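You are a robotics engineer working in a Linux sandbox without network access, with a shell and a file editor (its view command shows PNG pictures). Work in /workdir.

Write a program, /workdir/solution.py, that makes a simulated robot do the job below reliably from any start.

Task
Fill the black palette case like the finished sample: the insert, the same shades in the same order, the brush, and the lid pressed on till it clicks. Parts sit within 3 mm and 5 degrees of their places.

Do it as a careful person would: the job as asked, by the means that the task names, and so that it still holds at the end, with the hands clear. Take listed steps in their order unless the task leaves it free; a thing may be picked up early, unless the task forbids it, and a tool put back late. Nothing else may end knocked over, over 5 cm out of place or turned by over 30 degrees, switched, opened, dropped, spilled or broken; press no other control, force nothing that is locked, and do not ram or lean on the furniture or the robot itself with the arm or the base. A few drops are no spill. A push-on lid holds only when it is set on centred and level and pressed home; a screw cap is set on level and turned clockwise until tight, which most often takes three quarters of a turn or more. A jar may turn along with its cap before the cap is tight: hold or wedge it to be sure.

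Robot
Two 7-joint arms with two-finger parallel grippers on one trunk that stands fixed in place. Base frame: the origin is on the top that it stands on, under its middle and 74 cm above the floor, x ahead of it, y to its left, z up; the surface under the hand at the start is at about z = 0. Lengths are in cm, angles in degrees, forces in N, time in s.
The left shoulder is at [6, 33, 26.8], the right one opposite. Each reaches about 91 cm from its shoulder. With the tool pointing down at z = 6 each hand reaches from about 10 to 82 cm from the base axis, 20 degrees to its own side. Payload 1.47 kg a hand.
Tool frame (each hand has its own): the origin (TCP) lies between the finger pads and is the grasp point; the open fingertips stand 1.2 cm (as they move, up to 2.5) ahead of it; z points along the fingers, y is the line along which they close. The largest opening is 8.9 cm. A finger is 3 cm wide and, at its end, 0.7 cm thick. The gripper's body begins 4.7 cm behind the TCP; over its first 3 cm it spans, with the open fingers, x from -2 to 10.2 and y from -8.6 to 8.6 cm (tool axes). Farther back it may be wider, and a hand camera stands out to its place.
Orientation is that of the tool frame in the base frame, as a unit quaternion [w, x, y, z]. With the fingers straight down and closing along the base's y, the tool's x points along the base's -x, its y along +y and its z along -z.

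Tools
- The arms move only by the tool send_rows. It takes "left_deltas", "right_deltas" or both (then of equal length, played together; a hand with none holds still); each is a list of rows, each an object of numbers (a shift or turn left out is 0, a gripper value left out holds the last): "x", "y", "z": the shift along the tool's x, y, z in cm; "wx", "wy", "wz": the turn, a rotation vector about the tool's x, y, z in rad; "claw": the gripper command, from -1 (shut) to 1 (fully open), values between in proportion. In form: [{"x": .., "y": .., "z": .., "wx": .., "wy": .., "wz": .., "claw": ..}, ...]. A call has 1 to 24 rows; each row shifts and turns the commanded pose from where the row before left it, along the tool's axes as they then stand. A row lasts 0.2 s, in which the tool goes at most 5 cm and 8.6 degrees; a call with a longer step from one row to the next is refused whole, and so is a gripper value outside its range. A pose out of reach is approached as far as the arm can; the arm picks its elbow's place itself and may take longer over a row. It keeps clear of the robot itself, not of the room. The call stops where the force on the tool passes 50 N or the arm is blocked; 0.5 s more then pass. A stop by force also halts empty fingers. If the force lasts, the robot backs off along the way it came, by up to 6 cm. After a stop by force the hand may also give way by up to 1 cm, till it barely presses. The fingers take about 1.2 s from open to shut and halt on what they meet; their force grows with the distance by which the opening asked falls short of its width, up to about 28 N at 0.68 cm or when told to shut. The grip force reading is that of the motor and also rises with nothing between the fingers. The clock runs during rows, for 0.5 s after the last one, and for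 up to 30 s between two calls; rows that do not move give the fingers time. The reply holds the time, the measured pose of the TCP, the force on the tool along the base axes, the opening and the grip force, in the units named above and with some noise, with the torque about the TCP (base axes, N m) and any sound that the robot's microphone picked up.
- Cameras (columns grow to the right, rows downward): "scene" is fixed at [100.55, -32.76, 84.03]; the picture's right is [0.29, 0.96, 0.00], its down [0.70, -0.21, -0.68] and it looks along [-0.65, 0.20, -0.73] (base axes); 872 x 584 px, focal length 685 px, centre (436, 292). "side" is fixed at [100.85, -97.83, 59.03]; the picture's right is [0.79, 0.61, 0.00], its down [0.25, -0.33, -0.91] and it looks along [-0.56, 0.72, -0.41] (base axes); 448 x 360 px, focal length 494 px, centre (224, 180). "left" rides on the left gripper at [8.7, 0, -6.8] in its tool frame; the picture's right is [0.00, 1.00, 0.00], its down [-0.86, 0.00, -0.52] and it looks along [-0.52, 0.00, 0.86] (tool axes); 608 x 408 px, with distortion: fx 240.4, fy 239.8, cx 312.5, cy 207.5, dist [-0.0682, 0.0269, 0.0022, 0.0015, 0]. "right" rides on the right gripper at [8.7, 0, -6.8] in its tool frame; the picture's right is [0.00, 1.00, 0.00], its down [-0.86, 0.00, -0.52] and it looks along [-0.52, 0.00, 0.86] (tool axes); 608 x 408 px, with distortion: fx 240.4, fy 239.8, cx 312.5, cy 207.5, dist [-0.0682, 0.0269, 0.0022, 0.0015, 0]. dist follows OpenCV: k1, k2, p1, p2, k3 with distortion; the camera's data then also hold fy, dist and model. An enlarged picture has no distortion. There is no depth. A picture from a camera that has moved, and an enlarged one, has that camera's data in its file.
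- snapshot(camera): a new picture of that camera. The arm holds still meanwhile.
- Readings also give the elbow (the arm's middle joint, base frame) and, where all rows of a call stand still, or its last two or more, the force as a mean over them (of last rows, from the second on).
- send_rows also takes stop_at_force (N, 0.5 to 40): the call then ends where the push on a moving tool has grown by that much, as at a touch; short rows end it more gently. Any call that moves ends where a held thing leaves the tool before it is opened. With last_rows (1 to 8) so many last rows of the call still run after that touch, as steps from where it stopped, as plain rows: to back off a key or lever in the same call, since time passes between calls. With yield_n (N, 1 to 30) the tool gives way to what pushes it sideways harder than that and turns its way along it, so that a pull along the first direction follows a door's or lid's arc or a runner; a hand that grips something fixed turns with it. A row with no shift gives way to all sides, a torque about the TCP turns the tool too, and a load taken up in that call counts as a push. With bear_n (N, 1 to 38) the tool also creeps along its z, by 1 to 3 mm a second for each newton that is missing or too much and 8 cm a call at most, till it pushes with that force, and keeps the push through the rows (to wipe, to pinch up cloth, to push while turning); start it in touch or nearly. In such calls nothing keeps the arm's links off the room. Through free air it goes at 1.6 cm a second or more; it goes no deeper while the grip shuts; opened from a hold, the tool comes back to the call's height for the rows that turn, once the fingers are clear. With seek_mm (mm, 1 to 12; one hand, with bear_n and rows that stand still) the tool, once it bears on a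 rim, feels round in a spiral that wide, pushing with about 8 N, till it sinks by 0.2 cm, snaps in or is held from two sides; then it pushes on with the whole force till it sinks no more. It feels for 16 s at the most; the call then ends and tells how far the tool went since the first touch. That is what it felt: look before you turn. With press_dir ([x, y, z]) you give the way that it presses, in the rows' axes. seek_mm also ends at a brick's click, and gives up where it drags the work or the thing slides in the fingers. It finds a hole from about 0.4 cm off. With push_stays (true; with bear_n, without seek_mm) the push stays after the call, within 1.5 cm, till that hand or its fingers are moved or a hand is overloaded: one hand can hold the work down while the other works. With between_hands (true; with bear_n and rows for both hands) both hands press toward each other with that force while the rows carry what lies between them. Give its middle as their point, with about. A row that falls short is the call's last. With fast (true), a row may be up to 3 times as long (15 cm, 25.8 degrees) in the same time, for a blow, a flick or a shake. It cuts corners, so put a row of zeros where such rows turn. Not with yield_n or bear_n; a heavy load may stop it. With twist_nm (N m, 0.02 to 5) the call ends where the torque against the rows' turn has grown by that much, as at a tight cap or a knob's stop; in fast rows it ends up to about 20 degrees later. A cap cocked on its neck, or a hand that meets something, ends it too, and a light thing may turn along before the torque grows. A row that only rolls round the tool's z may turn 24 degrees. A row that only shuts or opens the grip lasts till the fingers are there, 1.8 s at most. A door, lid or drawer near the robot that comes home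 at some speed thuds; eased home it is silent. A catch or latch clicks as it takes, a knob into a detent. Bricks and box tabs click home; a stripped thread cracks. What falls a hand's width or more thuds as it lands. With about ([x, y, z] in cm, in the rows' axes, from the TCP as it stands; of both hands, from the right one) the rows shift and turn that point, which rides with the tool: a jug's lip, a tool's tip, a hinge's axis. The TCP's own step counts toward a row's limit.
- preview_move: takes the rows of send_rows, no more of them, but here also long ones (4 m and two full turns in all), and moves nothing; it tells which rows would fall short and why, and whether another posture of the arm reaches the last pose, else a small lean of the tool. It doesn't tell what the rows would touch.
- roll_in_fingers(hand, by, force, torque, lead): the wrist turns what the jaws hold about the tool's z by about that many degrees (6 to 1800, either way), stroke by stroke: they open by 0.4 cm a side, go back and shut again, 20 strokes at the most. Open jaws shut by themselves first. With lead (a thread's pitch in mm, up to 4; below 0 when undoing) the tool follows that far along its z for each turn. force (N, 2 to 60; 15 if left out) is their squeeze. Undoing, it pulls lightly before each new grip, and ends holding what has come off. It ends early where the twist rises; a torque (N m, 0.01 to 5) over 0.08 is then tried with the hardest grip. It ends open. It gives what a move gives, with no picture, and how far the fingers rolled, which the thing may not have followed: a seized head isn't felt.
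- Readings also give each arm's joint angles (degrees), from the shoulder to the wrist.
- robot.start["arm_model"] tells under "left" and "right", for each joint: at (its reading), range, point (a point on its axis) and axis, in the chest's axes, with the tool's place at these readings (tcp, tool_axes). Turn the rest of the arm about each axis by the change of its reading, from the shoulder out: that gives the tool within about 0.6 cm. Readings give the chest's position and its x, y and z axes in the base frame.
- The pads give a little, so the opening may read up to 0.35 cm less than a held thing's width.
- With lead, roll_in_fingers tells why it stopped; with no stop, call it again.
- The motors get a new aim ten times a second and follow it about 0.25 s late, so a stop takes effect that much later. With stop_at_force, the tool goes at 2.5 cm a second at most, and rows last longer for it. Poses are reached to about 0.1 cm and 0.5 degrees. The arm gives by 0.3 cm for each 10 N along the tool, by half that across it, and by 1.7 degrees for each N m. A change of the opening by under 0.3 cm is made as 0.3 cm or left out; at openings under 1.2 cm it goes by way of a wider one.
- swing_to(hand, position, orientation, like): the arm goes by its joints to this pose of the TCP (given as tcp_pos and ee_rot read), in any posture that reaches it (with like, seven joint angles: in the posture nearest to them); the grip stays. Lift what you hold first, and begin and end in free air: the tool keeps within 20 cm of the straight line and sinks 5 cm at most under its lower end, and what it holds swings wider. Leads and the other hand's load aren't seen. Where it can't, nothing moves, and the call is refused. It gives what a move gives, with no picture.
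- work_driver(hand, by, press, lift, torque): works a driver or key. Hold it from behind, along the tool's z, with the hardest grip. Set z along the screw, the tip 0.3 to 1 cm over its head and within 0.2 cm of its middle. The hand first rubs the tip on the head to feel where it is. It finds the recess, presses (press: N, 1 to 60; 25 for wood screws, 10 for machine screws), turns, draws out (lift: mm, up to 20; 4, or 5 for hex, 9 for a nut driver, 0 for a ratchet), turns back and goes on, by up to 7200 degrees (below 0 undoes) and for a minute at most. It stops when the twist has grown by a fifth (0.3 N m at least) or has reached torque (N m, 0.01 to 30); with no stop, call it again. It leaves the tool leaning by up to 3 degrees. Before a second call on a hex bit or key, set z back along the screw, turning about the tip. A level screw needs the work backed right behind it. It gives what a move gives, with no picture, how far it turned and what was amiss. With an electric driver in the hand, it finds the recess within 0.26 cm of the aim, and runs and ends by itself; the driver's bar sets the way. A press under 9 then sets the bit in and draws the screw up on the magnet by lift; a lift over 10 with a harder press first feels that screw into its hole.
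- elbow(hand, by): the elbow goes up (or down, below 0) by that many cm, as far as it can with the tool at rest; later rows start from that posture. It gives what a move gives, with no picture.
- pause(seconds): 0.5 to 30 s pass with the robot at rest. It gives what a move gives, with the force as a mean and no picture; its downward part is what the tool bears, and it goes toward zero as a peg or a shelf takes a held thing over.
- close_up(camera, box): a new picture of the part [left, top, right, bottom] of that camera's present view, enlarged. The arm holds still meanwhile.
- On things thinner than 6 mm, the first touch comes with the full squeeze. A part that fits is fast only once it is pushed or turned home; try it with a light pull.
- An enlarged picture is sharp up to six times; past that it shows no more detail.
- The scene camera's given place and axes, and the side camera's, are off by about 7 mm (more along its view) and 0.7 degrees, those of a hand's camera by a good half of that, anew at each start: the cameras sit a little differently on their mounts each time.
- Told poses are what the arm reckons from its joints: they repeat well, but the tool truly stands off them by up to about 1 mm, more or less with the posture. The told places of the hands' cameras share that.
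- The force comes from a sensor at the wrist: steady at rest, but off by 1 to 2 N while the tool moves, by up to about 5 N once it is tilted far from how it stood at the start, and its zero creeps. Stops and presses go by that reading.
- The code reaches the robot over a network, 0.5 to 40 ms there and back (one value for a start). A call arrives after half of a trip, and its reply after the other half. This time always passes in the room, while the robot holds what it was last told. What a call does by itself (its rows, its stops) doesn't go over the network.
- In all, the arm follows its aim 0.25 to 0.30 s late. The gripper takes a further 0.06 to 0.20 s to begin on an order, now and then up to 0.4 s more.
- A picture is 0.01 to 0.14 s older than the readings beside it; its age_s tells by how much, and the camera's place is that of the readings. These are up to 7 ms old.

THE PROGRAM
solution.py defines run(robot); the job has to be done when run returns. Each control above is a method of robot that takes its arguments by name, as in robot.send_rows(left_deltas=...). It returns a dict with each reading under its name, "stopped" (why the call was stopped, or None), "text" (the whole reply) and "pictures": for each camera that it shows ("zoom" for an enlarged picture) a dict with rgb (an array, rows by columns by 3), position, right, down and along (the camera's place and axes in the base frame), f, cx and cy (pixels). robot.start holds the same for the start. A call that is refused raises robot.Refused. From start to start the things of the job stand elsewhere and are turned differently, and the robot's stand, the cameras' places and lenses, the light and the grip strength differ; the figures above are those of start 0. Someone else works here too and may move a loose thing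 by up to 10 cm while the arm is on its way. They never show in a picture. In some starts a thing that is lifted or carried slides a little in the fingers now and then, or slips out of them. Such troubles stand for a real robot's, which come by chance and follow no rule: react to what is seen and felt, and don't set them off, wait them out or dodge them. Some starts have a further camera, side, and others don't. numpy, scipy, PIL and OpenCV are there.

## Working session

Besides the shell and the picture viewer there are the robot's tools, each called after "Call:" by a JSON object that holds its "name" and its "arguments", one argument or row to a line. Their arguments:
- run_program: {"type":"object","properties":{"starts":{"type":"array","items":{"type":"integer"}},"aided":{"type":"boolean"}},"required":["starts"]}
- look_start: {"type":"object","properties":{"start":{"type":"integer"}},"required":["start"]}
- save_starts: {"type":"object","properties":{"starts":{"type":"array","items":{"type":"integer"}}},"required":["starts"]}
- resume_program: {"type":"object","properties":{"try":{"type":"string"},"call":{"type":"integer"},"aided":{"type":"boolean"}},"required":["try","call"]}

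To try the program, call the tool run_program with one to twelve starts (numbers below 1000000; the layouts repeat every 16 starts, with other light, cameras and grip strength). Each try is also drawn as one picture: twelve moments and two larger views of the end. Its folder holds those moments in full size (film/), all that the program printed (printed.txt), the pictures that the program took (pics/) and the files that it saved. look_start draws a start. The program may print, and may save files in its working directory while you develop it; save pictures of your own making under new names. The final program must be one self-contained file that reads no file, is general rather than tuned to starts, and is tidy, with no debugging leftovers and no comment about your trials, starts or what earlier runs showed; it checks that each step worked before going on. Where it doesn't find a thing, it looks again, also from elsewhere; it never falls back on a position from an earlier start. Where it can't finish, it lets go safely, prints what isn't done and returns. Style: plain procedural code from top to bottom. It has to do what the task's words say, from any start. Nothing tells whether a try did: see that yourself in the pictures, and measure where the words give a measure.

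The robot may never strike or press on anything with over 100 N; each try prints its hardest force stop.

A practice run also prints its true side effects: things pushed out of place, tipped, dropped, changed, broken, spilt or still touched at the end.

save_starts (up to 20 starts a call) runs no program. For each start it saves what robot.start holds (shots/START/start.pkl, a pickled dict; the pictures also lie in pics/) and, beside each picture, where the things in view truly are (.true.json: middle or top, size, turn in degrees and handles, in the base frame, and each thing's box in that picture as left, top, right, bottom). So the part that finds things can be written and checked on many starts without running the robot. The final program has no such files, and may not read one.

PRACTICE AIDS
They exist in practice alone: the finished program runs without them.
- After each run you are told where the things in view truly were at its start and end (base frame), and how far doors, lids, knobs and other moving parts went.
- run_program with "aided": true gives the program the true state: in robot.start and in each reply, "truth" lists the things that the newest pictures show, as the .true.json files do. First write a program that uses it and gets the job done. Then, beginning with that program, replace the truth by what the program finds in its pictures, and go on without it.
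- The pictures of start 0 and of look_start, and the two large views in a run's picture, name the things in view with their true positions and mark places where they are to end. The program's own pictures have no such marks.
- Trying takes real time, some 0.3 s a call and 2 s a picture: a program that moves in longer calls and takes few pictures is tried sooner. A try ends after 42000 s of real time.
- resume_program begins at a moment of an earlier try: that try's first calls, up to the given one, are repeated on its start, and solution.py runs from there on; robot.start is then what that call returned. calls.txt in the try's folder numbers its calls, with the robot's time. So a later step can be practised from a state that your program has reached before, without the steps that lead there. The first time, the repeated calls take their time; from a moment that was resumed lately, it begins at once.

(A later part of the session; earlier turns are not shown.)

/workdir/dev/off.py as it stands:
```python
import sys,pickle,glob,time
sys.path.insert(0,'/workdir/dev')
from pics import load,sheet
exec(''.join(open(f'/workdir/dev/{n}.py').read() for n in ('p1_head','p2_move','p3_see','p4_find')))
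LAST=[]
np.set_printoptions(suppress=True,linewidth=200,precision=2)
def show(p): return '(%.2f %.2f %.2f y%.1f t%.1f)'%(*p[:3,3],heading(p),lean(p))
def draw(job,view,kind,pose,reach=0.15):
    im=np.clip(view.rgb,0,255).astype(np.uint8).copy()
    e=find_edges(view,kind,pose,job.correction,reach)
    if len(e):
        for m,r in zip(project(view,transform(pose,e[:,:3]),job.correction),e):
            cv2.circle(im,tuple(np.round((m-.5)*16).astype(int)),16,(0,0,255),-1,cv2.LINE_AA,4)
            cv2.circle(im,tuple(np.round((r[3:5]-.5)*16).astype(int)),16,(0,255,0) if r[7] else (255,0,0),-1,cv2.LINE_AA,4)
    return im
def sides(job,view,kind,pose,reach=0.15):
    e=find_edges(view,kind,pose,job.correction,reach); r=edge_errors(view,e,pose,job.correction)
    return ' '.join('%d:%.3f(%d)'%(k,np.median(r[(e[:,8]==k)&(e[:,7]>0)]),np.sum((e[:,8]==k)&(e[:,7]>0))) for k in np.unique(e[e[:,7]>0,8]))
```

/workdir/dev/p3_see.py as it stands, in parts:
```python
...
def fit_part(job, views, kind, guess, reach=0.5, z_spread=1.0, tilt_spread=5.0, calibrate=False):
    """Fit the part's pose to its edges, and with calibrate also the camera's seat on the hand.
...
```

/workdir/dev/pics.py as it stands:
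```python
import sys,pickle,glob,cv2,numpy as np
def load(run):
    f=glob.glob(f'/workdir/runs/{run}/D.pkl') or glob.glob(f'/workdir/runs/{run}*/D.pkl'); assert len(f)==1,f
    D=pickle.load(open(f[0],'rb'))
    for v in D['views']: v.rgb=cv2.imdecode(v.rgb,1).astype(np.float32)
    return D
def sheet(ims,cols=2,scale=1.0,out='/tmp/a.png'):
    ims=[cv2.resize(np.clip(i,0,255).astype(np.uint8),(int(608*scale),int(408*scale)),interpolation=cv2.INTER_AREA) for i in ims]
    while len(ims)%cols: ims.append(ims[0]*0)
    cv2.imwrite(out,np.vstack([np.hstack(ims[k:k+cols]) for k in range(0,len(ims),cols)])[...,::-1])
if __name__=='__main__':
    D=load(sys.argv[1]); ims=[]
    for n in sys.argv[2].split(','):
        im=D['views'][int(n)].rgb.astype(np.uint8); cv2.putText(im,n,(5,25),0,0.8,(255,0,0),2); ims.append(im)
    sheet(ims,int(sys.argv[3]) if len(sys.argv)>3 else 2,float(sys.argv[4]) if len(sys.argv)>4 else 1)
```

View /tmp/a.png

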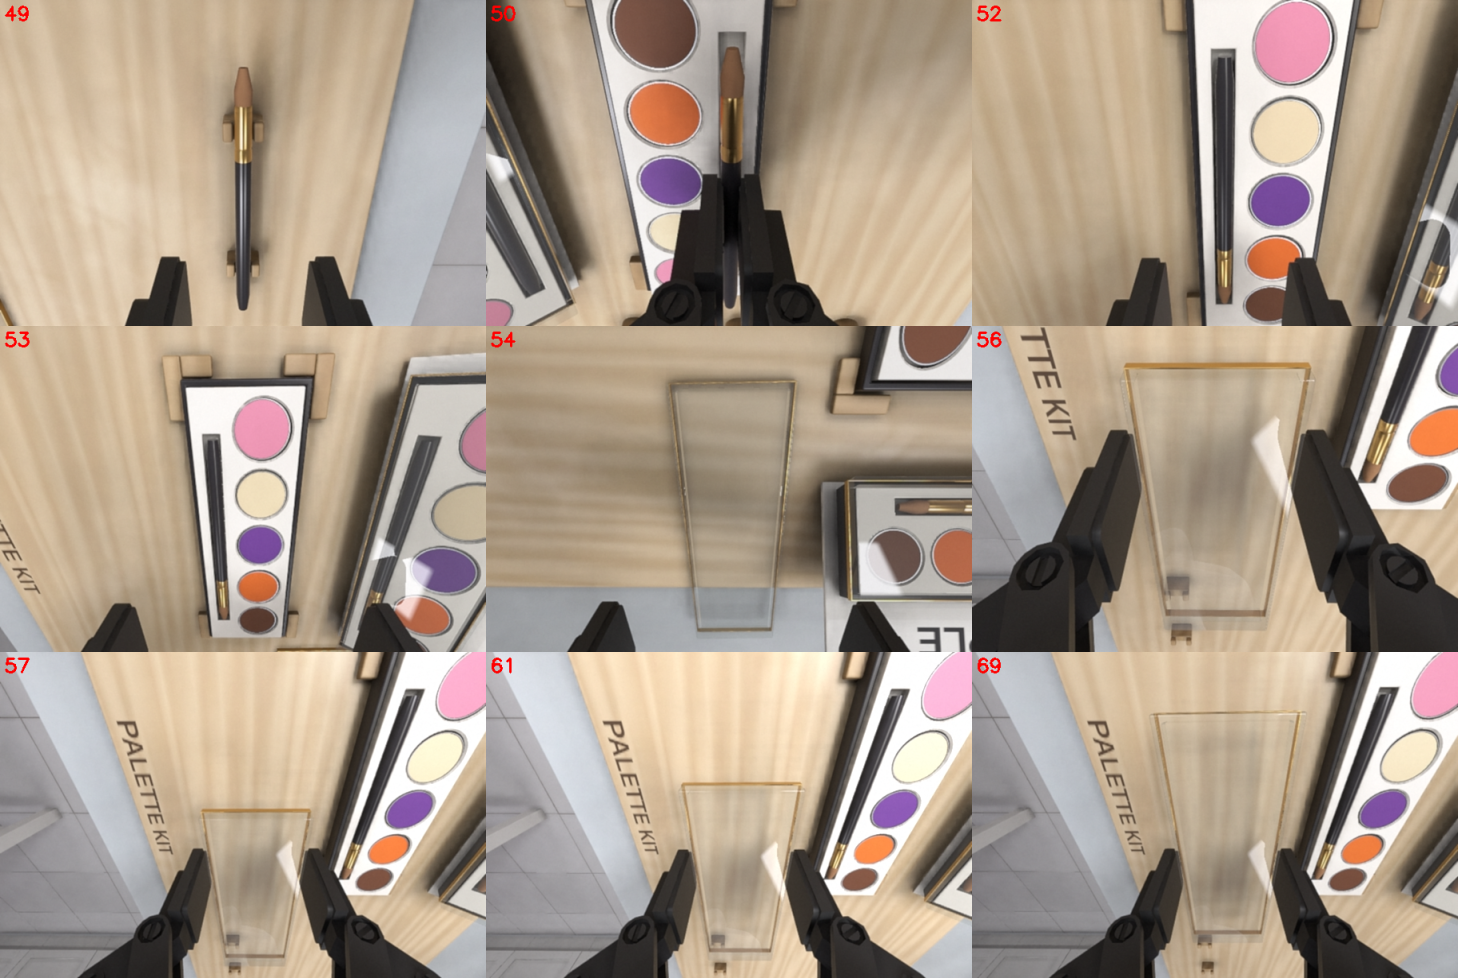

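```bash
cd /workdir; grep -E '^< (pick_up|measure_load)' runs/020_start1/log.txt | cut -c1-100; cat > /tmp/t2.py <<'E'
exec(open('/workdir/dev/off.py').read())
ims=[]
for run in ('020_start0','020_start1'):
    D=load(run); c=0
    for i,(ns,k,guess,p,q,corr,screens,a,kw) in enumerate(D['fits']):
        if k!='brush' or c>2: continue
        c+=1
        v=D['views'][ns[0]]; v.screens=screens[0]; job=SimpleNamespace(correction=corr)
        p2,q2=fit_part(job,[v],k,guess,0.55,1.0,0.2)
        print(run,ns,'from',show(guess),'was',show(p),'now',show(p2),'%.2f'%q2,sides(job,v,k,p2))
        im=draw(job,v,k,p2); ims.append(im)
ims=[i[:,200:420] if k%3<2 else i[:,150:450][:,(0 if k==5 else 0):] for k,i in enumerate(ims)]
cv2.imwrite('/tmp/a.png',np.hstack([cv2.resize(i,None,fx=1,fy=1) for i in ims])[...,::-1])
im=cv2.imread('/tmp/a.png'); cv2.imwrite('/tmp/a.png',cv2.resize(im,None,fx=1.3,fy=1.3,interpolation=cv2.INTER_CUBIC))
E
python3 /tmp/t2.py; python3 - <<'E'
import json,glob
for f in glob.glob('/workdir/shots/0/**/*.true.json',recursive=True)[:1]:
    j=json.load(open(f)); L=j if isinstance(j,list) else j.get('things',j)
    for t in L: print(t)
E
```

```text
< pick_up insert  True (-0.00 0.00 1.69 y-0.0 t0.0) t149
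< measure_load insert True (0.01 0.09 1.73 y0.1 t0.2) t153
< pick_up shade 1  True (0.00 0.00 1.96 y-0.0 t0.0) t233
< measure_load shade 1 True (-0.01 -0.14 2.10 y0.0 t0.3) t236
< pick_up shade 2  True (0.00 0.00 1.98 y-0.0 t0.0) t284
< measure_load shade 2 True (0.04 -0.12 1.98 y0.0 t0.6) t288
< pick_up shade 3  True (-0.00 0.00 2.04 y-0.0 t0.0) t335
< measure_load shade 3 True (0.08 -0.11 1.80 y0.0 t0.5) t339
< pick_up shade 4  True (0.00 0.00 1.94 y-0.0 t0.0) t385
< measure_load shade 4 True (0.07 -0.12 1.71 y-0.0 t0.6) t389
< pick_up shade 5  True (0.00 0.00 1.97 y-0.0 t0.0) t436
< measure_load shade 5 True (0.03 -0.13 1.88 y-0.1 t0.3) t440
< pick_up brush  True (-0.00 0.00 2.16 y-0.0 t0.0) t489
< measure_load brush True (0.17 0.13 1.83 y0.0 t0.6) t492
< pick_up lid  True (-4.50 0.00 2.07 y0.0 t0.0) t546
< pick_up lid  True (-4.50 0.00 2.18 y-0.0 t0.0) t567
< measure_load lid True (-4.47 -0.06 2.15 y-0.2 t0.2) t573
< pick_up lid  True (-3.00 0.00 2.17 y0.0 t0.0) t629
< measure_load lid True (-2.99 -0.10 2.15 y0.0 t0.7) t636
< pick_up lid  True (-3.00 0.00 2.18 y0.0 t0.0) t693
< measure_load lid True (-2.93 -0.10 2.32 y0.1 t1.9) t699
< pick_up lid  True (-0.00 0.00 2.14 y-0.0 t0.0) t738
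< measure_load lid True (-0.04 -0.10 2.09 y-0.4 t0.4) t741
< pick_up lid  True (0.00 -0.00 2.06 y-0.0 t0.0) t791
< pick_up lid  True (0.00 0.00 2.06 y0.0 t0.0) t810
< measure_load lid True (-0.01 -0.08 2.16 y-0.0 t0.3) t812
020_start0 [49] from (30.51 6.49 2.10 y135.0 t0.0) was (30.72 6.45 1.97 y135.3 t0.7) now (30.67 6.50 2.11 y135.3 t0.0) 0.69 0:-0.007(30) 1:0.065(10) 2:0.004(30) 3:-0.023(10) 4:-0.001(9) 5:0.001(9)
020_start0 [50] from (38.89 -14.93 3.89 y135.5 t0.4) was (38.79 -14.97 3.92 y135.5 t0.3) now (38.79 -14.97 3.93 y135.5 t0.4) 1.00 0:-0.024(2) 1:0.002(10) 2:0.002(2) 3:-0.002(10) 4:0.002(9)
020_start0 [52] from (38.90 -14.92 2.33 y135.4 t0.0) was (39.10 -15.22 3.24 y135.3 t6.0) now (39.01 -15.11 2.83 y135.5 t0.0) 0.91 0:0.009(30) 1:-0.006(10) 2:-0.121(30) 3:-0.113(10) 4:0.005(9) 5:-0.002(9)
020_start1 [49] from (33.97 3.33 2.05 y135.0 t0.0) was (34.39 2.95 1.88 y135.0 t1.0) now (34.30 3.03 2.08 y134.9 t0.0) 0.69 0:-0.008(30) 1:0.070(10) 2:0.007(30) 3:-0.037(10) 4:-0.002(9) 5:0.001(9)
020_start1 [50] from (42.44 -18.50 3.85 y135.2 t0.3) was (42.40 -18.24 4.18 y135.2 t0.7) now (42.40 -18.24 4.21 y135.2 t0.3) 0.87 0:-0.003(3) 1:0.004(10) 2:-0.084(3) 3:-0.004(10) 4:-0.000(9)
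020_start1 [52] from (42.50 -18.34 2.27 y135.0 t0.0) was (42.64 -18.59 2.74 y134.9 t2.4) now (42.61 -18.56 2.60 y134.8 t0.0) 0.98 0:0.013(30) 1:0.118(10) 2:-0.008(30) 3:0.013(10) 4:0.003(9) 5:-0.001(9)
{'name': 'palette insert', 'centre': [22.3, 5.8, 1.5], 'size': [15.9, 5.1, 1.1], 'yaw': -42.0, 'tilt': 0, 'foot_top_z': [0.9, 2.0], 'box': [220, 160, 248, 187]}
{'name': 'pink eyeshadow', 'centre': [52.6, -37.2, 2.3], 'size': [2.6, 2.6, 0.4], 'yaw': 135.0, 'tilt': 0, 'foot_top_z': [2.1, 2.5], 'box': [216, 276, 230, 286]}
{'name': 'cream eyeshadow', 'centre': [44.4, -29.1, 2.3], 'size': [2.6, 2.6, 0.4], 'yaw': 135.0, 'tilt': 0, 'foot_top_z': [2.1, 2.5], 'box': [210, 244, 222, 252]}
{'name': 'purple eyeshadow', 'centre': [62.4, -27.3, 2.3], 'size': [2.6, 2.6, 0.4], 'yaw': 135.0, 'tilt': 0, 'foot_top_z': [2.1, 2.5], 'box': [288, 271, 302, 280]}
{'name': 'orange eyeshadow', 'centre': [54.3, -19.2, 2.3], 'size': [2.6, 2.6, 0.4], 'yaw': 135.0, 'tilt': 0, 'foot_top_z': [2.1, 2.5], 'box': [275, 240, 288, 248]}
{'name': 'brown eyeshadow', 'centre': [53.5, -28.3, 2.3], 'size': [2.6, 2.6, 0.4], 'yaw': 135.0, 'tilt': 0, 'foot_top_z': [2.1, 2.5], 'box': [247, 257, 260, 266]}
{'name': 'eye brush', 'centre': [30.6, 6.6, 2.1], 'size': [11.8, 0.7, 0.6], 'yaw': 135.0, 'tilt': 0, 'foot_top_z': [1.8, 2.4], 'box': [254, 168, 263, 187]}
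{'name': 'palette lid', 'centre': [13.7, -6.2, 1.4], 'size': [16.6, 5.8, 1.0], 'yaw': 43.0, 'tilt': 0, 'foot_top_z': [0.9, 2.0], 'box': [152, 172, 213, 186]}
{'name': 'blue eyeshadow', 'centre': [48.5, -33.2, 2.3], 'size': [2.6, 2.6, 0.4], 'yaw': 135.0, 'tilt': 0, 'foot_top_z': [2.1, 2.5], 'box': [213, 259, 226, 268]}
{'name': 'finished sample', 'centre': [30.1, -23.6, 3.9], 'size': [18.0, 9.0, 5.9], 'yaw': 135.0, 'tilt': 0, 'foot_top_z': [0.9, 6.8], 'box': [163, 185, 205, 241]}
{'name': 'green eyeshadow', 'centre': [49.4, -24.2, 2.3], 'size': [2.6, 2.6, 0.4], 'yaw': 135.0, 'tilt': 0, 'foot_top_z': [2.1, 2.5], 'box': [243, 242, 255, 250]}
{'name': 'palette case', 'centre': [37.7, -16.0, 1.5], 'size': [16.6, 5.8, 1.1], 'yaw': 135.0, 'tilt': 0, 'foot_top_z': [0.9, 2.0], 'box': [213, 200, 247, 239]}
{'name': 'palette kit board', 'centre': [38.4, -15.3, 1.1], 'size': [64.0, 32.0, 2.1], 'yaw': 135.0, 'tilt': 0, 'foot_top_z': [0.0, 2.1], 'box': [164, 165, 343, 317]}
```

View /tmp/a.png

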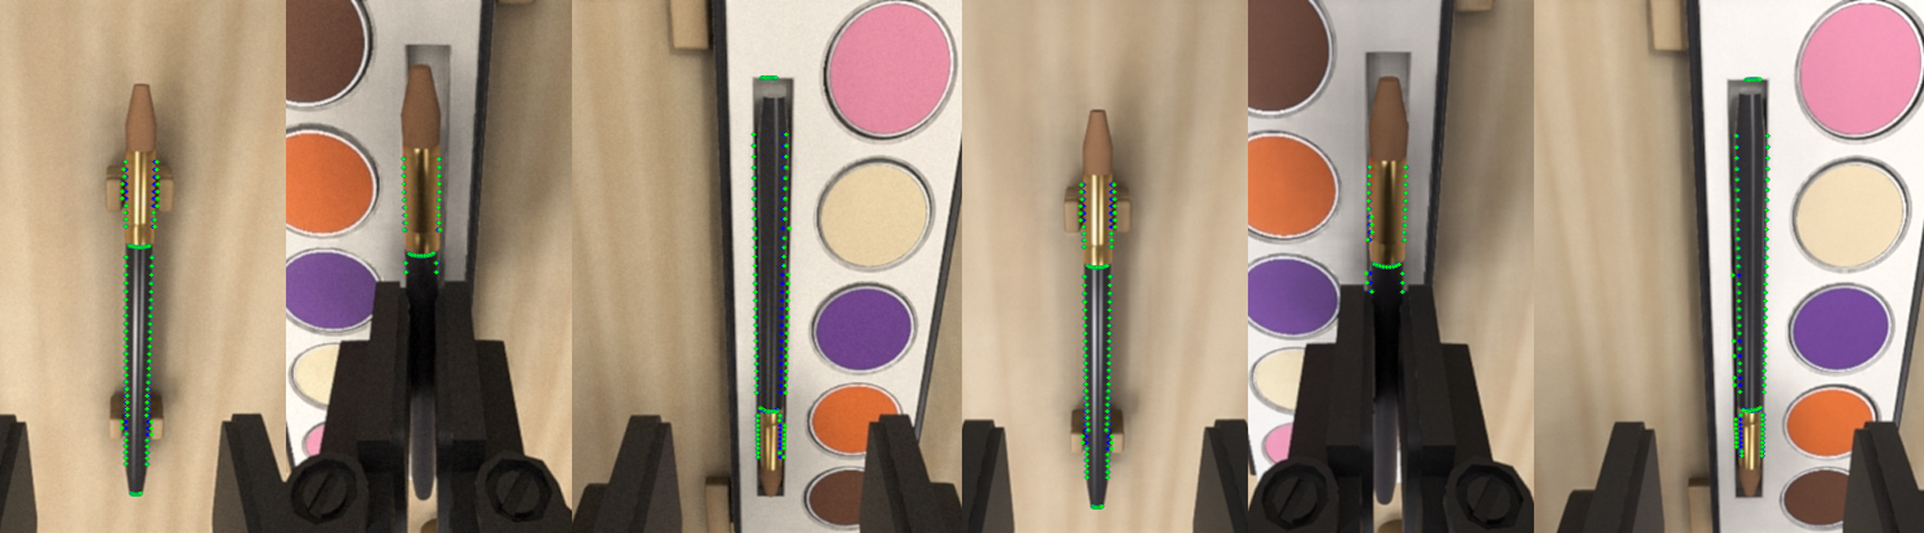

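```bash
cd /workdir; cat dev/build.sh; cat dev/p1_head.py dev/p2_move.py dev/p3_see.py
```

```text
#!/bin/sh
cd /workdir; cat dev/p1_head.py dev/p2_move.py dev/p3_see.py dev/p4_find.py dev/p5_look.py dev/p6_work.py "$@" > solution.py; python3 -m py_compile solution.py && rm -rf __pycache__
"""Fill the palette case like the sample: insert, five shades, brush, then the lid.

The right hand does the work, guided by its own camera. Poses are 4x4 matrices in the
base frame and lengths are in cm. A part's frame has x along its length and z up.
"""
from itertools import permutations, product
from types import SimpleNamespace

import cv2
import numpy as np
from numpy.linalg import inv, norm
from scipy.ndimage import distance_transform_edt, gaussian_filter1d
from scipy.optimize import least_squares
from scipy.spatial.transform import Rotation

# Each part's length and width, and how far it reaches above and below its frame's origin.
# The origin is on the case's rim, the insert's and a pan's top, the brush's axis and the
# upper edge of the lid's gold band.
SIZE = {
    "case": (16.56, 5.78, 0.0, 1.08),
    "insert": (15.87, 5.075, 0.0, 1.1),
    "pan": (2.6, 2.6, 0.0, 0.4),
    "brush": (11.8, 0.65, 0.325, 0.325),
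    "lid": (16.6, 5.8, 0.68, 0.35),
}
CASE_DEPTH = 0.68
WELLS = [(3.08 * i, 0.8) for i in range(-2, 3)]
WELL_DEPTH = 0.42
SLOT_Y, SLOT_DEPTH = -1.58, 0.5
POWDER_RADIUS = 1.25
FERRULE = (2.42, 4.65)
BAND_THICKNESS = 0.08
SAMPLE_TILT, SAMPLE_HEIGHT = 30.0, 2.5

# Heights over the case's rim at which a part is looked for, and how far below its top it is gripped.
LEVELS = {"case": (0.0,), "insert": (0.0, 0.9), "pan": (0.5, -0.7), "brush": (0.1, -0.7), "lid": (-0.75, 0.4)}
GRIP_DEPTH = {"insert": 0.5, "pan": 0.47, "brush": 0.6, "lid": 0.65}

SHOULDER = np.array([6.0, -33.0])
WORK_AREA = np.array([42.0, -18.0, 2.0])
FREE_HEIGHT = 10.5
FULL_OPENING = 8.88
DOWN = np.diag([1.0, -1.0, -1.0, 1.0])
ROW_KEYS = ("x", "y", "z", "wx", "wy", "wz")
WHOLE_VIEW, VIEW_PAST_FINGERS = (0, 0, 608, 408), (121, 10, 486, 255)
CELL = 0.15
GOOD_FIT = 0.6
TRIES = 7


class GiveUp(Exception):
    """The job cannot go on."""


# ---------------------------------------------------------------- geometry

def frame(x=0.0, y=0.0, z=0.0, yaw=0.0, pitch=0.0, roll=0.0):
    pose = np.eye(4)
    pose[:3, :3] = Rotation.from_euler("ZYX", [yaw, pitch, roll], degrees=True).as_matrix()
    pose[:3, 3] = x, y, z
    return pose


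def from_vector(vector):
    pose = np.eye(4)
    pose[:3, :3] = Rotation.from_rotvec(vector[3:]).as_matrix()
    pose[:3, 3] = vector[:3]
    return pose


def to_vector(pose):
    return np.r_[pose[:3, 3], Rotation.from_matrix(pose[:3, :3]).as_rotvec()]


def transform(pose, points):
    return np.asarray(points, float) @ pose[:3, :3].T + pose[:3, 3]


def heading(pose):
    return np.degrees(np.arctan2(pose[1, 0], pose[0, 0]))


def lean(pose):
    return np.degrees(np.arccos(min(1.0, abs(pose[2, 2]))))


def wrap(angle):
    return (angle + 180.0) % 360.0 - 180.0


def levelled(pose):
    return frame(*pose[:3, 3], heading(pose))


def at_height(pose, z):
    return frame(z=z - pose[2, 3]) @ pose


def apart(a, b):
    """Horizontal distance between two poses."""
    return norm(a[:2, 3] - b[:2, 3])


def gap(a, b):
    """Distance in cm and angle in degrees between two poses."""
    step = to_vector(inv(a) @ b)
    return norm(step[:3]), np.degrees(norm(step[3:]))


def turned_like(pose, other):
    """The pose or its half turn, whichever heads the other's way."""
    return pose if abs(wrap(heading(pose) - heading(other))) < 90 else pose @ frame(yaw=180)


def corners(kind, pose, margin=0.0):
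    length, width, above, below = SIZE[kind]
    return transform(pose, [(x * (length / 2 + margin), y * (width / 2 + margin), z)
                            for x in (-1, 1) for y in (-1, 1) for z in (above, -below)])


def covers(thing, points, margin):
    """Which points lie over or under the thing, counting it wider by the margin."""
    local = np.abs(transform(inv(levelled(thing.pose)), points)[..., :2])
    if thing.kind == "pan":
        return norm(local, axis=-1) < SIZE["pan"][0] / 2 + margin
    return np.all(local < np.array(SIZE[thing.kind][:2]) / 2 + margin, axis=-1)


# ---------------------------------------------------------------- moving

def tool_pose(reply, hand="right"):
    w, x, y, z = reply[hand + "_ee_rot"]
    return from_vector(np.r_[reply[hand + "_tcp_pos"], Rotation.from_quat([x, y, z, w]).as_rotvec()])


def opening(job):
    return job.reply["right_gripper_width"]


def tip_reach(width):
    """How far the fingertips stand ahead of the TCP: the fingers swing on 5.5 cm links."""
    return np.sqrt(5.5 ** 2 - (width / 2 - 0.89) ** 2) - 3.0


def tip_height(job):
    return tool_pose(job.reply)[2, 3] - tip_reach(opening(job))


def wrist_turn(pose):
    """How far the wrist is turned from the middle of its range, and the heading of that middle."""
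    x, y = pose[:2, 3] - SHOULDER
    middle = np.degrees(np.arctan2(y, x)) + 10.0
    return wrap(heading(pose) - middle), middle


def easier_way(pose):
    """The pose or its half turn, whichever the wrist takes more easily."""
    return min((pose, pose @ frame(yaw=180)), key=lambda option: abs(wrist_turn(option)[0]))


def path(start, goal, step=4.0, turn=8.0):
    """Poses along a straight move that turns the way round which the wrist's range allows."""
    spin = sum(wrist_turn(goal)) - sum(wrist_turn(start)) if gap(start, goal)[1] > 10 else 0.0
    tilt = to_vector(frame(yaw=-spin) @ goal @ inv(start))[3:]
    shift = goal[:3, 3] - start[:3, 3]
    count = int(max(norm(shift) / step, (abs(spin) + np.degrees(norm(tilt))) / turn)) + 1
    poses = []
    for share in np.arange(count + 1) / count:
        poses.append(frame(yaw=spin * share) @ from_vector(np.r_[0, 0, 0, tilt * share]) @ start)
        poses[-1][:3, 3] = start[:3, 3] + shift * share
    return poses


def rows_along(poses):
    return [dict(zip(ROW_KEYS, to_vector(inv(a) @ b).tolist())) for a, b in zip(poses, poses[1:])]


def reachable(job, goal):
    """Can the arm go up, across and down to the goal?"""
    height = max(job.aim[2, 3], goal[2, 3], FREE_HEIGHT)
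    stops = job.aim, at_height(job.aim, height), at_height(goal, height), goal
    rows = [row for a, b in zip(stops, stops[1:]) for row in rows_along(path(a, b, 30.0, 60.0))]
    try:
        return "fall short" not in job.robot.preview_move(right_deltas=rows)["text"]
    except job.robot.Refused:
        return False


def send(job, goal, step=4.0, **options):
    """One straight move of the commanded pose. False if it was stopped on the way."""
    rows = rows_along(path(job.aim, goal, step))
    for first in range(0, len(rows), 24):
        job.reply = job.robot.send_rows(right_deltas=rows[first:first + 24], **options)
        if job.reply["stopped"]:
            job.aim = tool_pose(job.reply)
            return False
    job.aim = goal
    return True


def move(job, goal, step=4.0):
    """Move in a straight line and check that the tool got there."""
    for _ in range(2):
        if not send(job, goal, step):
            return False
        distance, angle = gap(tool_pose(job.reply), goal)
        if distance < 0.45 and angle < 1.5:
            return True
        job.aim = tool_pose(job.reply)
    return False


def lower(job, goal, force):
    """Ease down to the goal in short stages, each correcting the joints' lag. False at a touch."""
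    for _ in range(25):
        error = to_vector(inv(tool_pose(job.reply)) @ goal)
        if error[2] < 0.03:
            return True
        step = 0.6 * error
        step[2] = min(error[2], 0.25)
        if not send(job, job.aim @ from_vector(step), 0.1, stop_at_force=force):
            return False
    return False


def swing(job, goal):
    """Go by the joints to the goal, in the posture that leaves the wrist room both ways."""
    turn, middle = wrist_turn(goal)
    x, y, z, w = Rotation.from_matrix(goal[:3, :3]).as_quat().tolist()
    try:
        job.reply = job.robot.swing_to(hand="right", position=goal[:3, 3].tolist(), orientation=[w, x, y, z],
                                       like=[float(middle), -15.0, -10.0, 115.0, 0.0, 75.0, float(-turn)])
    except job.robot.Refused:
        return False
    job.aim = tool_pose(job.reply)
    return gap(job.aim, goal)[0] < 2


def set_opening(job, width, sink=0.0):
    claw = float(np.clip(2 * width / FULL_OPENING - 1, -1, 1))
    job.reply = job.robot.send_rows(right_deltas=[{"claw": claw, "z": float(sink)}])
    job.aim = tool_pose(job.reply) if job.reply["stopped"] else job.aim @ frame(z=sink)
    job.reply = job.robot.pause(seconds=0.5)


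def park_left_arm(job):
    start = tool_pose(job.reply, "left")
    goal = frame(35, 33, max(start[2, 3], 30), 150) @ DOWN
    turn, shift = to_vector(goal @ inv(start))[3:], goal[:3, 3] - start[:3, 3]
    poses = []
    for share in np.linspace(0, 1, 25):
        poses.append(from_vector(np.r_[0, 0, 0, turn * share]) @ start)
        poses[-1][:3, 3] = start[:3, 3] + shift * share
    job.reply = job.robot.send_rows(left_deltas=rows_along(poses))
    if apart(tool_pose(job.reply, "left"), goal) > 15:
        raise GiveUp("the left arm does not get out of the way")


# ---------------------------------------------------------------- keeping clear

def finger_points(width):
    """Points on the fingers' tips and outer sides, in the tool frame."""
    outline = (0, 0), (0.35, 0), (0.7, 0), (1.05, 1.8), (1.4, 3.5), (2.3, 4.6), (4.0, 6.1)
    return np.array([(x, side * (width / 2 + out), tip_reach(width) - up)
                     for x in np.linspace(-1.5, 1.5, 5) for side in (-1, 1) for out, up in outline])


def skyline(job, points, margin, without=None):
    """How high the known things stand at these places, counting each wider by the margin."""
    heights = np.full(len(points), -np.inf)
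    for thing in job.things:
        if thing is not without and thing.pose is not None:
            under = covers(thing, points, margin)
            heights[under] = np.maximum(heights[under], corners(thing.kind, thing.pose)[:, 2].max())
    if job.sample is not None:
        uphill = -job.sample[:2, 2] / norm(job.sample[:2, 2])
        up, along = ((points[:, :2] - job.sample[:2, 3]) @ np.column_stack([uphill, job.sample[:2, 0]])).T
        under = (np.abs(along) < 9.1 + margin) & (np.abs(up - 1.7) < 4.8 + margin)
        slope = np.minimum(0.8 + (up + margin) * np.tan(np.radians(SAMPLE_TILT)), 2.4)
        heights[under] = np.maximum(heights, job.sample[2, 3] + slope)[under]
    return heights


def safe_height(job, start, goal):
    """The lowest height of the TCP at which the fingers and their load pass over everything."""
    points = finger_points(opening(job))
    if job.held is not None:
        length, width, _, below = SIZE[job.held.kind]
        underside = list(product(np.linspace(-length, length, 13) / 2, (-width / 2, 0, width / 2), [-below]))
        points = np.vstack([points, transform(job.in_hand, underside)])
    swept = np.vstack([transform(at_height(pose, 0), points) for pose in path(start, goal, 1.5)])
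    tops = np.maximum(skyline(job, swept, 1.2, job.held), job.rim + 0.7)
    return np.max(tops + 0.9 - swept[:, 2])


def travel(job, goal):
    """Go up, across and down to the goal. A load is carried as low as it safely can be."""
    if job.held is None and apart(job.aim, goal) > 8:
        height = FREE_HEIGHT
    else:
        height = safe_height(job, job.aim, goal)
    if job.aim[2, 3] < height - 0.2 and not move(job, at_height(job.aim, height), 1.0):
        return False
    if goal[2, 3] < height - 0.2 and not move(job, at_height(goal, height)):
        return False
    return move(job, goal)


# ---------------------------------------------------------------- pictures

def camera_pose(picture):
    axes = np.column_stack([picture["right"], picture["down"], picture["along"]])
    return from_vector(np.r_[picture["position"], Rotation.from_matrix(axes).as_rotvec()])


def hand_for_eye(job, eye, yaw, tilt=0.0):
    """The tool pose that brings the camera to this place. Tilt turns its view downward."""
    pose = frame(yaw=yaw) @ DOWN @ frame(pitch=tilt)
    return frame(*(eye - (pose @ job.mount @ job.correction)[:3, 3])) @ pose


def take_picture(job, box):
    job.reply = job.robot.pause(seconds=0.5)
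    picture = job.robot.close_up(camera="right", box=[int(edge) for edge in box])["pictures"]["zoom"]
    return SimpleNamespace(rgb=picture["rgb"].astype(np.float32), told=camera_pose(picture), f=picture["f"],
                           centre=np.array([picture["cx"], picture["cy"]]), tool=tool_pose(job.reply),
                           opening=opening(job), screens=job.screens)


def look_at(job, points):
    """An enlarged picture that takes in these points."""
    lens = job.lens
    local = transform(inv(tool_pose(job.reply) @ job.mount @ job.correction), points)
    rays = np.clip(local[:, :2] / np.maximum(local[:, 2:], 1.0), -1.5, 1.5)
    pixels = rays * lens["f"] + (lens["cx"], lens["cy"])
    limit = np.array(lens["rgb"].shape[1::-1])
    half = limit * np.clip(np.max(np.ptp(pixels, axis=0) / limit), 1 / 6, 1) / 2
    middle = np.clip((pixels.min(0) + pixels.max(0)) / 2, half, limit - half)
    return take_picture(job, np.r_[middle - half, middle + half])


def project(view, points, correction):
    local = transform(inv(view.told @ correction), points)
    return view.centre + view.f * local[..., :2] / np.maximum(local[..., 2:], 1e-3)


def hidden(view, points, correction):
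    """Which points lie behind the fingers, or in line with one of the view's screening rectangles."""
    camera = (view.told @ correction)[:3, 3]
    eye = transform(inv(view.tool), camera)
    rays = transform(inv(view.tool), points) - eye
    half, tip = view.opening / 2, tip_reach(view.opening)
    covered = np.zeros(rays.shape[:-1], bool)
    for x in (1.6, 0.8, 0.0, -0.8, -1.6):
        share = (x - eye[0]) / np.minimum(rays[..., 0], -1e-6)
        y, z = np.abs(eye[1] + share * rays[..., 1]), eye[2] + share * rays[..., 2]
        finger = (y > half - 0.05) & (y < half + 1.6) & (z < tip + 0.15)
        linkage = (y > half - 0.4) & (z < tip - 3.4)
        covered |= (share < 1) & (finger | linkage)
    for pose, half_size in view.screens:
        eye = transform(inv(pose), camera)
        rays = transform(inv(pose), points) - eye
        spots = eye[:2] + rays[..., :2] * eye[2] / np.maximum(-rays[..., 2:], 1e-6)
        covered |= np.all(np.abs(spots) < half_size, axis=-1)
    return covered


def colours_at(view, points, correction):
    """The colours seen at an array of points; NaN where the picture does not show them."""
    pixels = (project(view, points, correction) - 0.5).astype(np.float32)
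    colours = cv2.remap(view.rgb, pixels.reshape(len(points), -1, 2), None, cv2.INTER_LINEAR,
                        borderValue=(np.nan,) * 3).reshape(points.shape)
    colours[hidden(view, points, correction)] = np.nan
    return colours


def woodness(rgb):
    return rgb[..., 0] - 0.82 * rgb[..., 2]


def hue(rgb):
    light = np.log(rgb + 8)
    return light - light.mean(axis=-1, keepdims=True)


def goldness(rgb):
    return np.log((rgb[..., 0] + 8) / (rgb[..., 2] + 8))


# ---------------------------------------------------------------- measuring a part by its edges

def rectangle_edges(kind, eye):
    """The case's and the insert's outer edges, or the inner edges of the lid's band, as the eye sees them."""
    length, width, _, below = SIZE[kind]
    signal, corner = {"case": (woodness, 2.0),
                      "insert": (lambda rgb: -rgb[..., 2], 0.4),
                      "lid": (lambda rgb: 100 * goldness(rgb), 0.4)}[kind]
    edges = []
    for out, along, half, span in (((1, 0, 0), (0, 1, 0), length / 2, width / 2),
                                   ((0, 1, 0), (1, 0, 0), width / 2, length / 2)):
        for outward in (np.array(out), -np.array(out)):
            facing = (eye @ outward - half) / eye[2]
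            points = half * outward + np.outer(np.linspace(corner - span, span - corner, 36 if span > 4 else 18), along)
            if kind == "lid":
                points -= BAND_THICKNESS * outward + (0, 0, below * (facing < 0))
            # A black wall that faces the eye mirrors the board, which leaves no clear edge.
            if kind != "case" or facing < 0.02:
                edges.append((points, outward, along, signal))
    return edges


def pan_edges(colour):
    """Four quarters of the powder's outline: going outward, the first place where its hue ends."""
    def left_behind(rgb):
        change = norm(hue(rgb) - hue(colour), axis=-1) / max(norm(hue(colour)), 0.15)
        return 100 * np.maximum.accumulate(np.minimum(change, 0.85), axis=1)

    edges = []
    for angles in np.radians(np.arange(-42, 318, 6)).reshape(4, -1):
        outward = np.column_stack([np.cos(angles), np.sin(angles), 0 * angles])
        edges.append((POWDER_RADIUS * outward, outward, np.cross((0, 0, 1), outward), left_behind))
    return edges


def brush_edges(eye):
    """Both flanks of the handle and the ferrule, the handle's end, and where the two meet."""
    radius, axis = SIZE["brush"][1] / 2, np.array([1.0, 0, 0])
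    facing = eye * (0, 1, 1) / norm(eye[1:])
    side = np.cross(axis, facing)
    edges = []
    for outward in (side, -side):
        for span, count, signal in (((-4.8, FERRULE[0] - 0.4), 30, lambda rgb: rgb[..., 0]),
                                    ((FERRULE[0] + 0.4, FERRULE[1] - 0.3), 10, lambda rgb: -100 * goldness(rgb))):
            edges.append((np.outer(np.linspace(*span, count), axis) + radius * outward, outward, axis, signal))
    angles = np.linspace(-0.8, 0.8, 9)
    arc = np.outer(np.cos(angles), facing) + np.outer(np.sin(angles), side)
    tangent = np.cross(axis, arc)
    end = -SIZE["brush"][0] / 2
    edges.append((FERRULE[0] * axis + radius * arc, axis, tangent, lambda rgb: rgb[..., 0] - rgb[..., 2]))
    edges.append((end * axis + 0.2 * arc * np.sign(eye[0] - end), -axis, tangent, lambda rgb: rgb[..., 0]))
    return edges


def find_edges(view, kind, pose, correction, reach):
    """Search across each edge of the part, out to reach, for where the picture shows it."""
    eye = (inv(pose) @ view.told @ correction)[:3, 3]
    if kind == "pan":
        edges = pan_edges(powder_colour(view, pose, correction))
    else:
        edges = brush_edges(eye) if kind == "brush" else rectangle_edges(kind, eye)
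    across = np.linspace(-reach, reach, 41)
    pitch = across[1] - across[0]
    found = []
    for number, (points, outward, along, signal) in enumerate(edges):
        outward, along = np.broadcast_to(outward, points.shape), np.broadcast_to(along, points.shape)
        strips = (points[:, None, None] + across[:, None, None] * outward[:, None, None]
                  + np.linspace(-0.08, 0.08, 5)[:, None] * along[:, None, None])
        profile = signal(colours_at(view, transform(pose, strips), correction).mean(axis=2))
        pixel = np.median(norm(points - eye, axis=1)) / view.f
        blur = max(0.7, 0.9 * pixel / pitch)
        slope = gaussian_filter1d(profile, blur, axis=1, order=1, mode="nearest") * blur * 2.5
        seen = np.isfinite(slope).all(axis=1)
        slope = np.nan_to_num(slope)
        peak = (slope * (1 - 0.4 * (across / reach) ** 2))[:, 1:-1].argmax(axis=1) + 1
        before, top, after = (slope[np.arange(len(points)), peak + k] for k in (-1, 0, 1))
        offset = across[peak] + pitch * np.clip(0.5 * (after - before) / np.maximum(2 * top - before - after, 1e-6), -1, 1)
        spot = project(view, transform(pose, points + offset[:, None] * outward), correction)
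        tangent = project(view, transform(pose, points + offset[:, None] * outward + 0.01 * along), correction) - spot
        normal = tangent[:, ::-1] * (1, -1) / norm(tangent, axis=1, keepdims=True)
        found.append(np.column_stack([points, spot, normal * pixel, top > 7, 0 * top + number])[seen])
    return np.vstack(found + [np.zeros((0, 9))])


def powder_colour(view, pose, correction):
    """The colour in the middle of a pan, from its darker half so that glare does not count."""
    x, y = np.meshgrid(np.linspace(-0.65, 0.65, 12), np.linspace(-0.65, 0.65, 12))
    colours = colours_at(view, transform(pose, np.dstack([x, y, 0 * x])), correction).reshape(-1, 3)
    colours = colours[np.isfinite(colours).all(axis=1)]
    if len(colours) < 20:
        return np.full(3, 128.0)
    return np.median(colours[np.argsort(colours.sum(axis=1))[:len(colours) // 2]], axis=0)


def edge_errors(view, edges, pose, correction):
    return ((project(view, transform(pose, edges[:, :3]), correction) - edges[:, 3:5]) * edges[:, 5:7]).sum(axis=1)


def fit_part(job, views, kind, guess, reach=0.5, z_spread=1.0, tilt_spread=5.0, calibrate=False):
    """Fit the part's pose to its edges, and with calibrate also the camera's seat on the hand.

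    Returns the pose and, from 0 to 1, how well the edges bear it out.
    """
    turn = np.radians([tilt_spread, tilt_spread, 0.01 if kind == "pan" else 20.0])
    spread = np.r_[3.0, 3.0, z_spread, turn, [0.6] * 3, [0.012] * 3][:12 if calibrate else 6]
    state = np.zeros(len(spread))

    def unpack(state):
        return guess @ from_vector(state[:6]), from_vector(state[6:]) if calibrate else job.correction

    finest = max(0.12, 2.2 * norm(views[0].told[:3, 3] - guess[:3, 3]) / views[0].f)
    for width in np.maximum(reach * np.array([1, 0.6, 0.3, 0]), finest):
        edges = [find_edges(view, kind, *unpack(state), width) for view in views]
        noise = max(width / 8, 0.015)

        def residuals(state):
            errors = np.concatenate([edge_errors(view, e, *unpack(state)) * e[:, 7] for view, e in zip(views, edges)])
            return np.r_[np.sign(errors) * np.sqrt(np.log1p((errors / noise) ** 2)) / 3, state / spread]

        state = least_squares(residuals, state, x_scale=spread, max_nfev=25).x
    pose, correction = unpack(state)
    if calibrate:
        job.correction = correction
    errors = np.concatenate([edge_errors(view, e, pose, correction) for view, e in zip(views, edges)])
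    edges = np.vstack(edges)
    good = edges[:, 7] * (np.abs(errors) < 0.03 + 0.4 * norm(edges[:, 5:7], axis=1))
    sides = edges[:, 8]
    shares = sorted(good[sides == side].mean() for side in np.unique(sides) if np.sum(sides == side) >= 4)
    if len(shares) < 2:
        return pose, 0.0
    return pose, (np.mean(shares) + shares[int(len(shares) > 3)]) / 2
```

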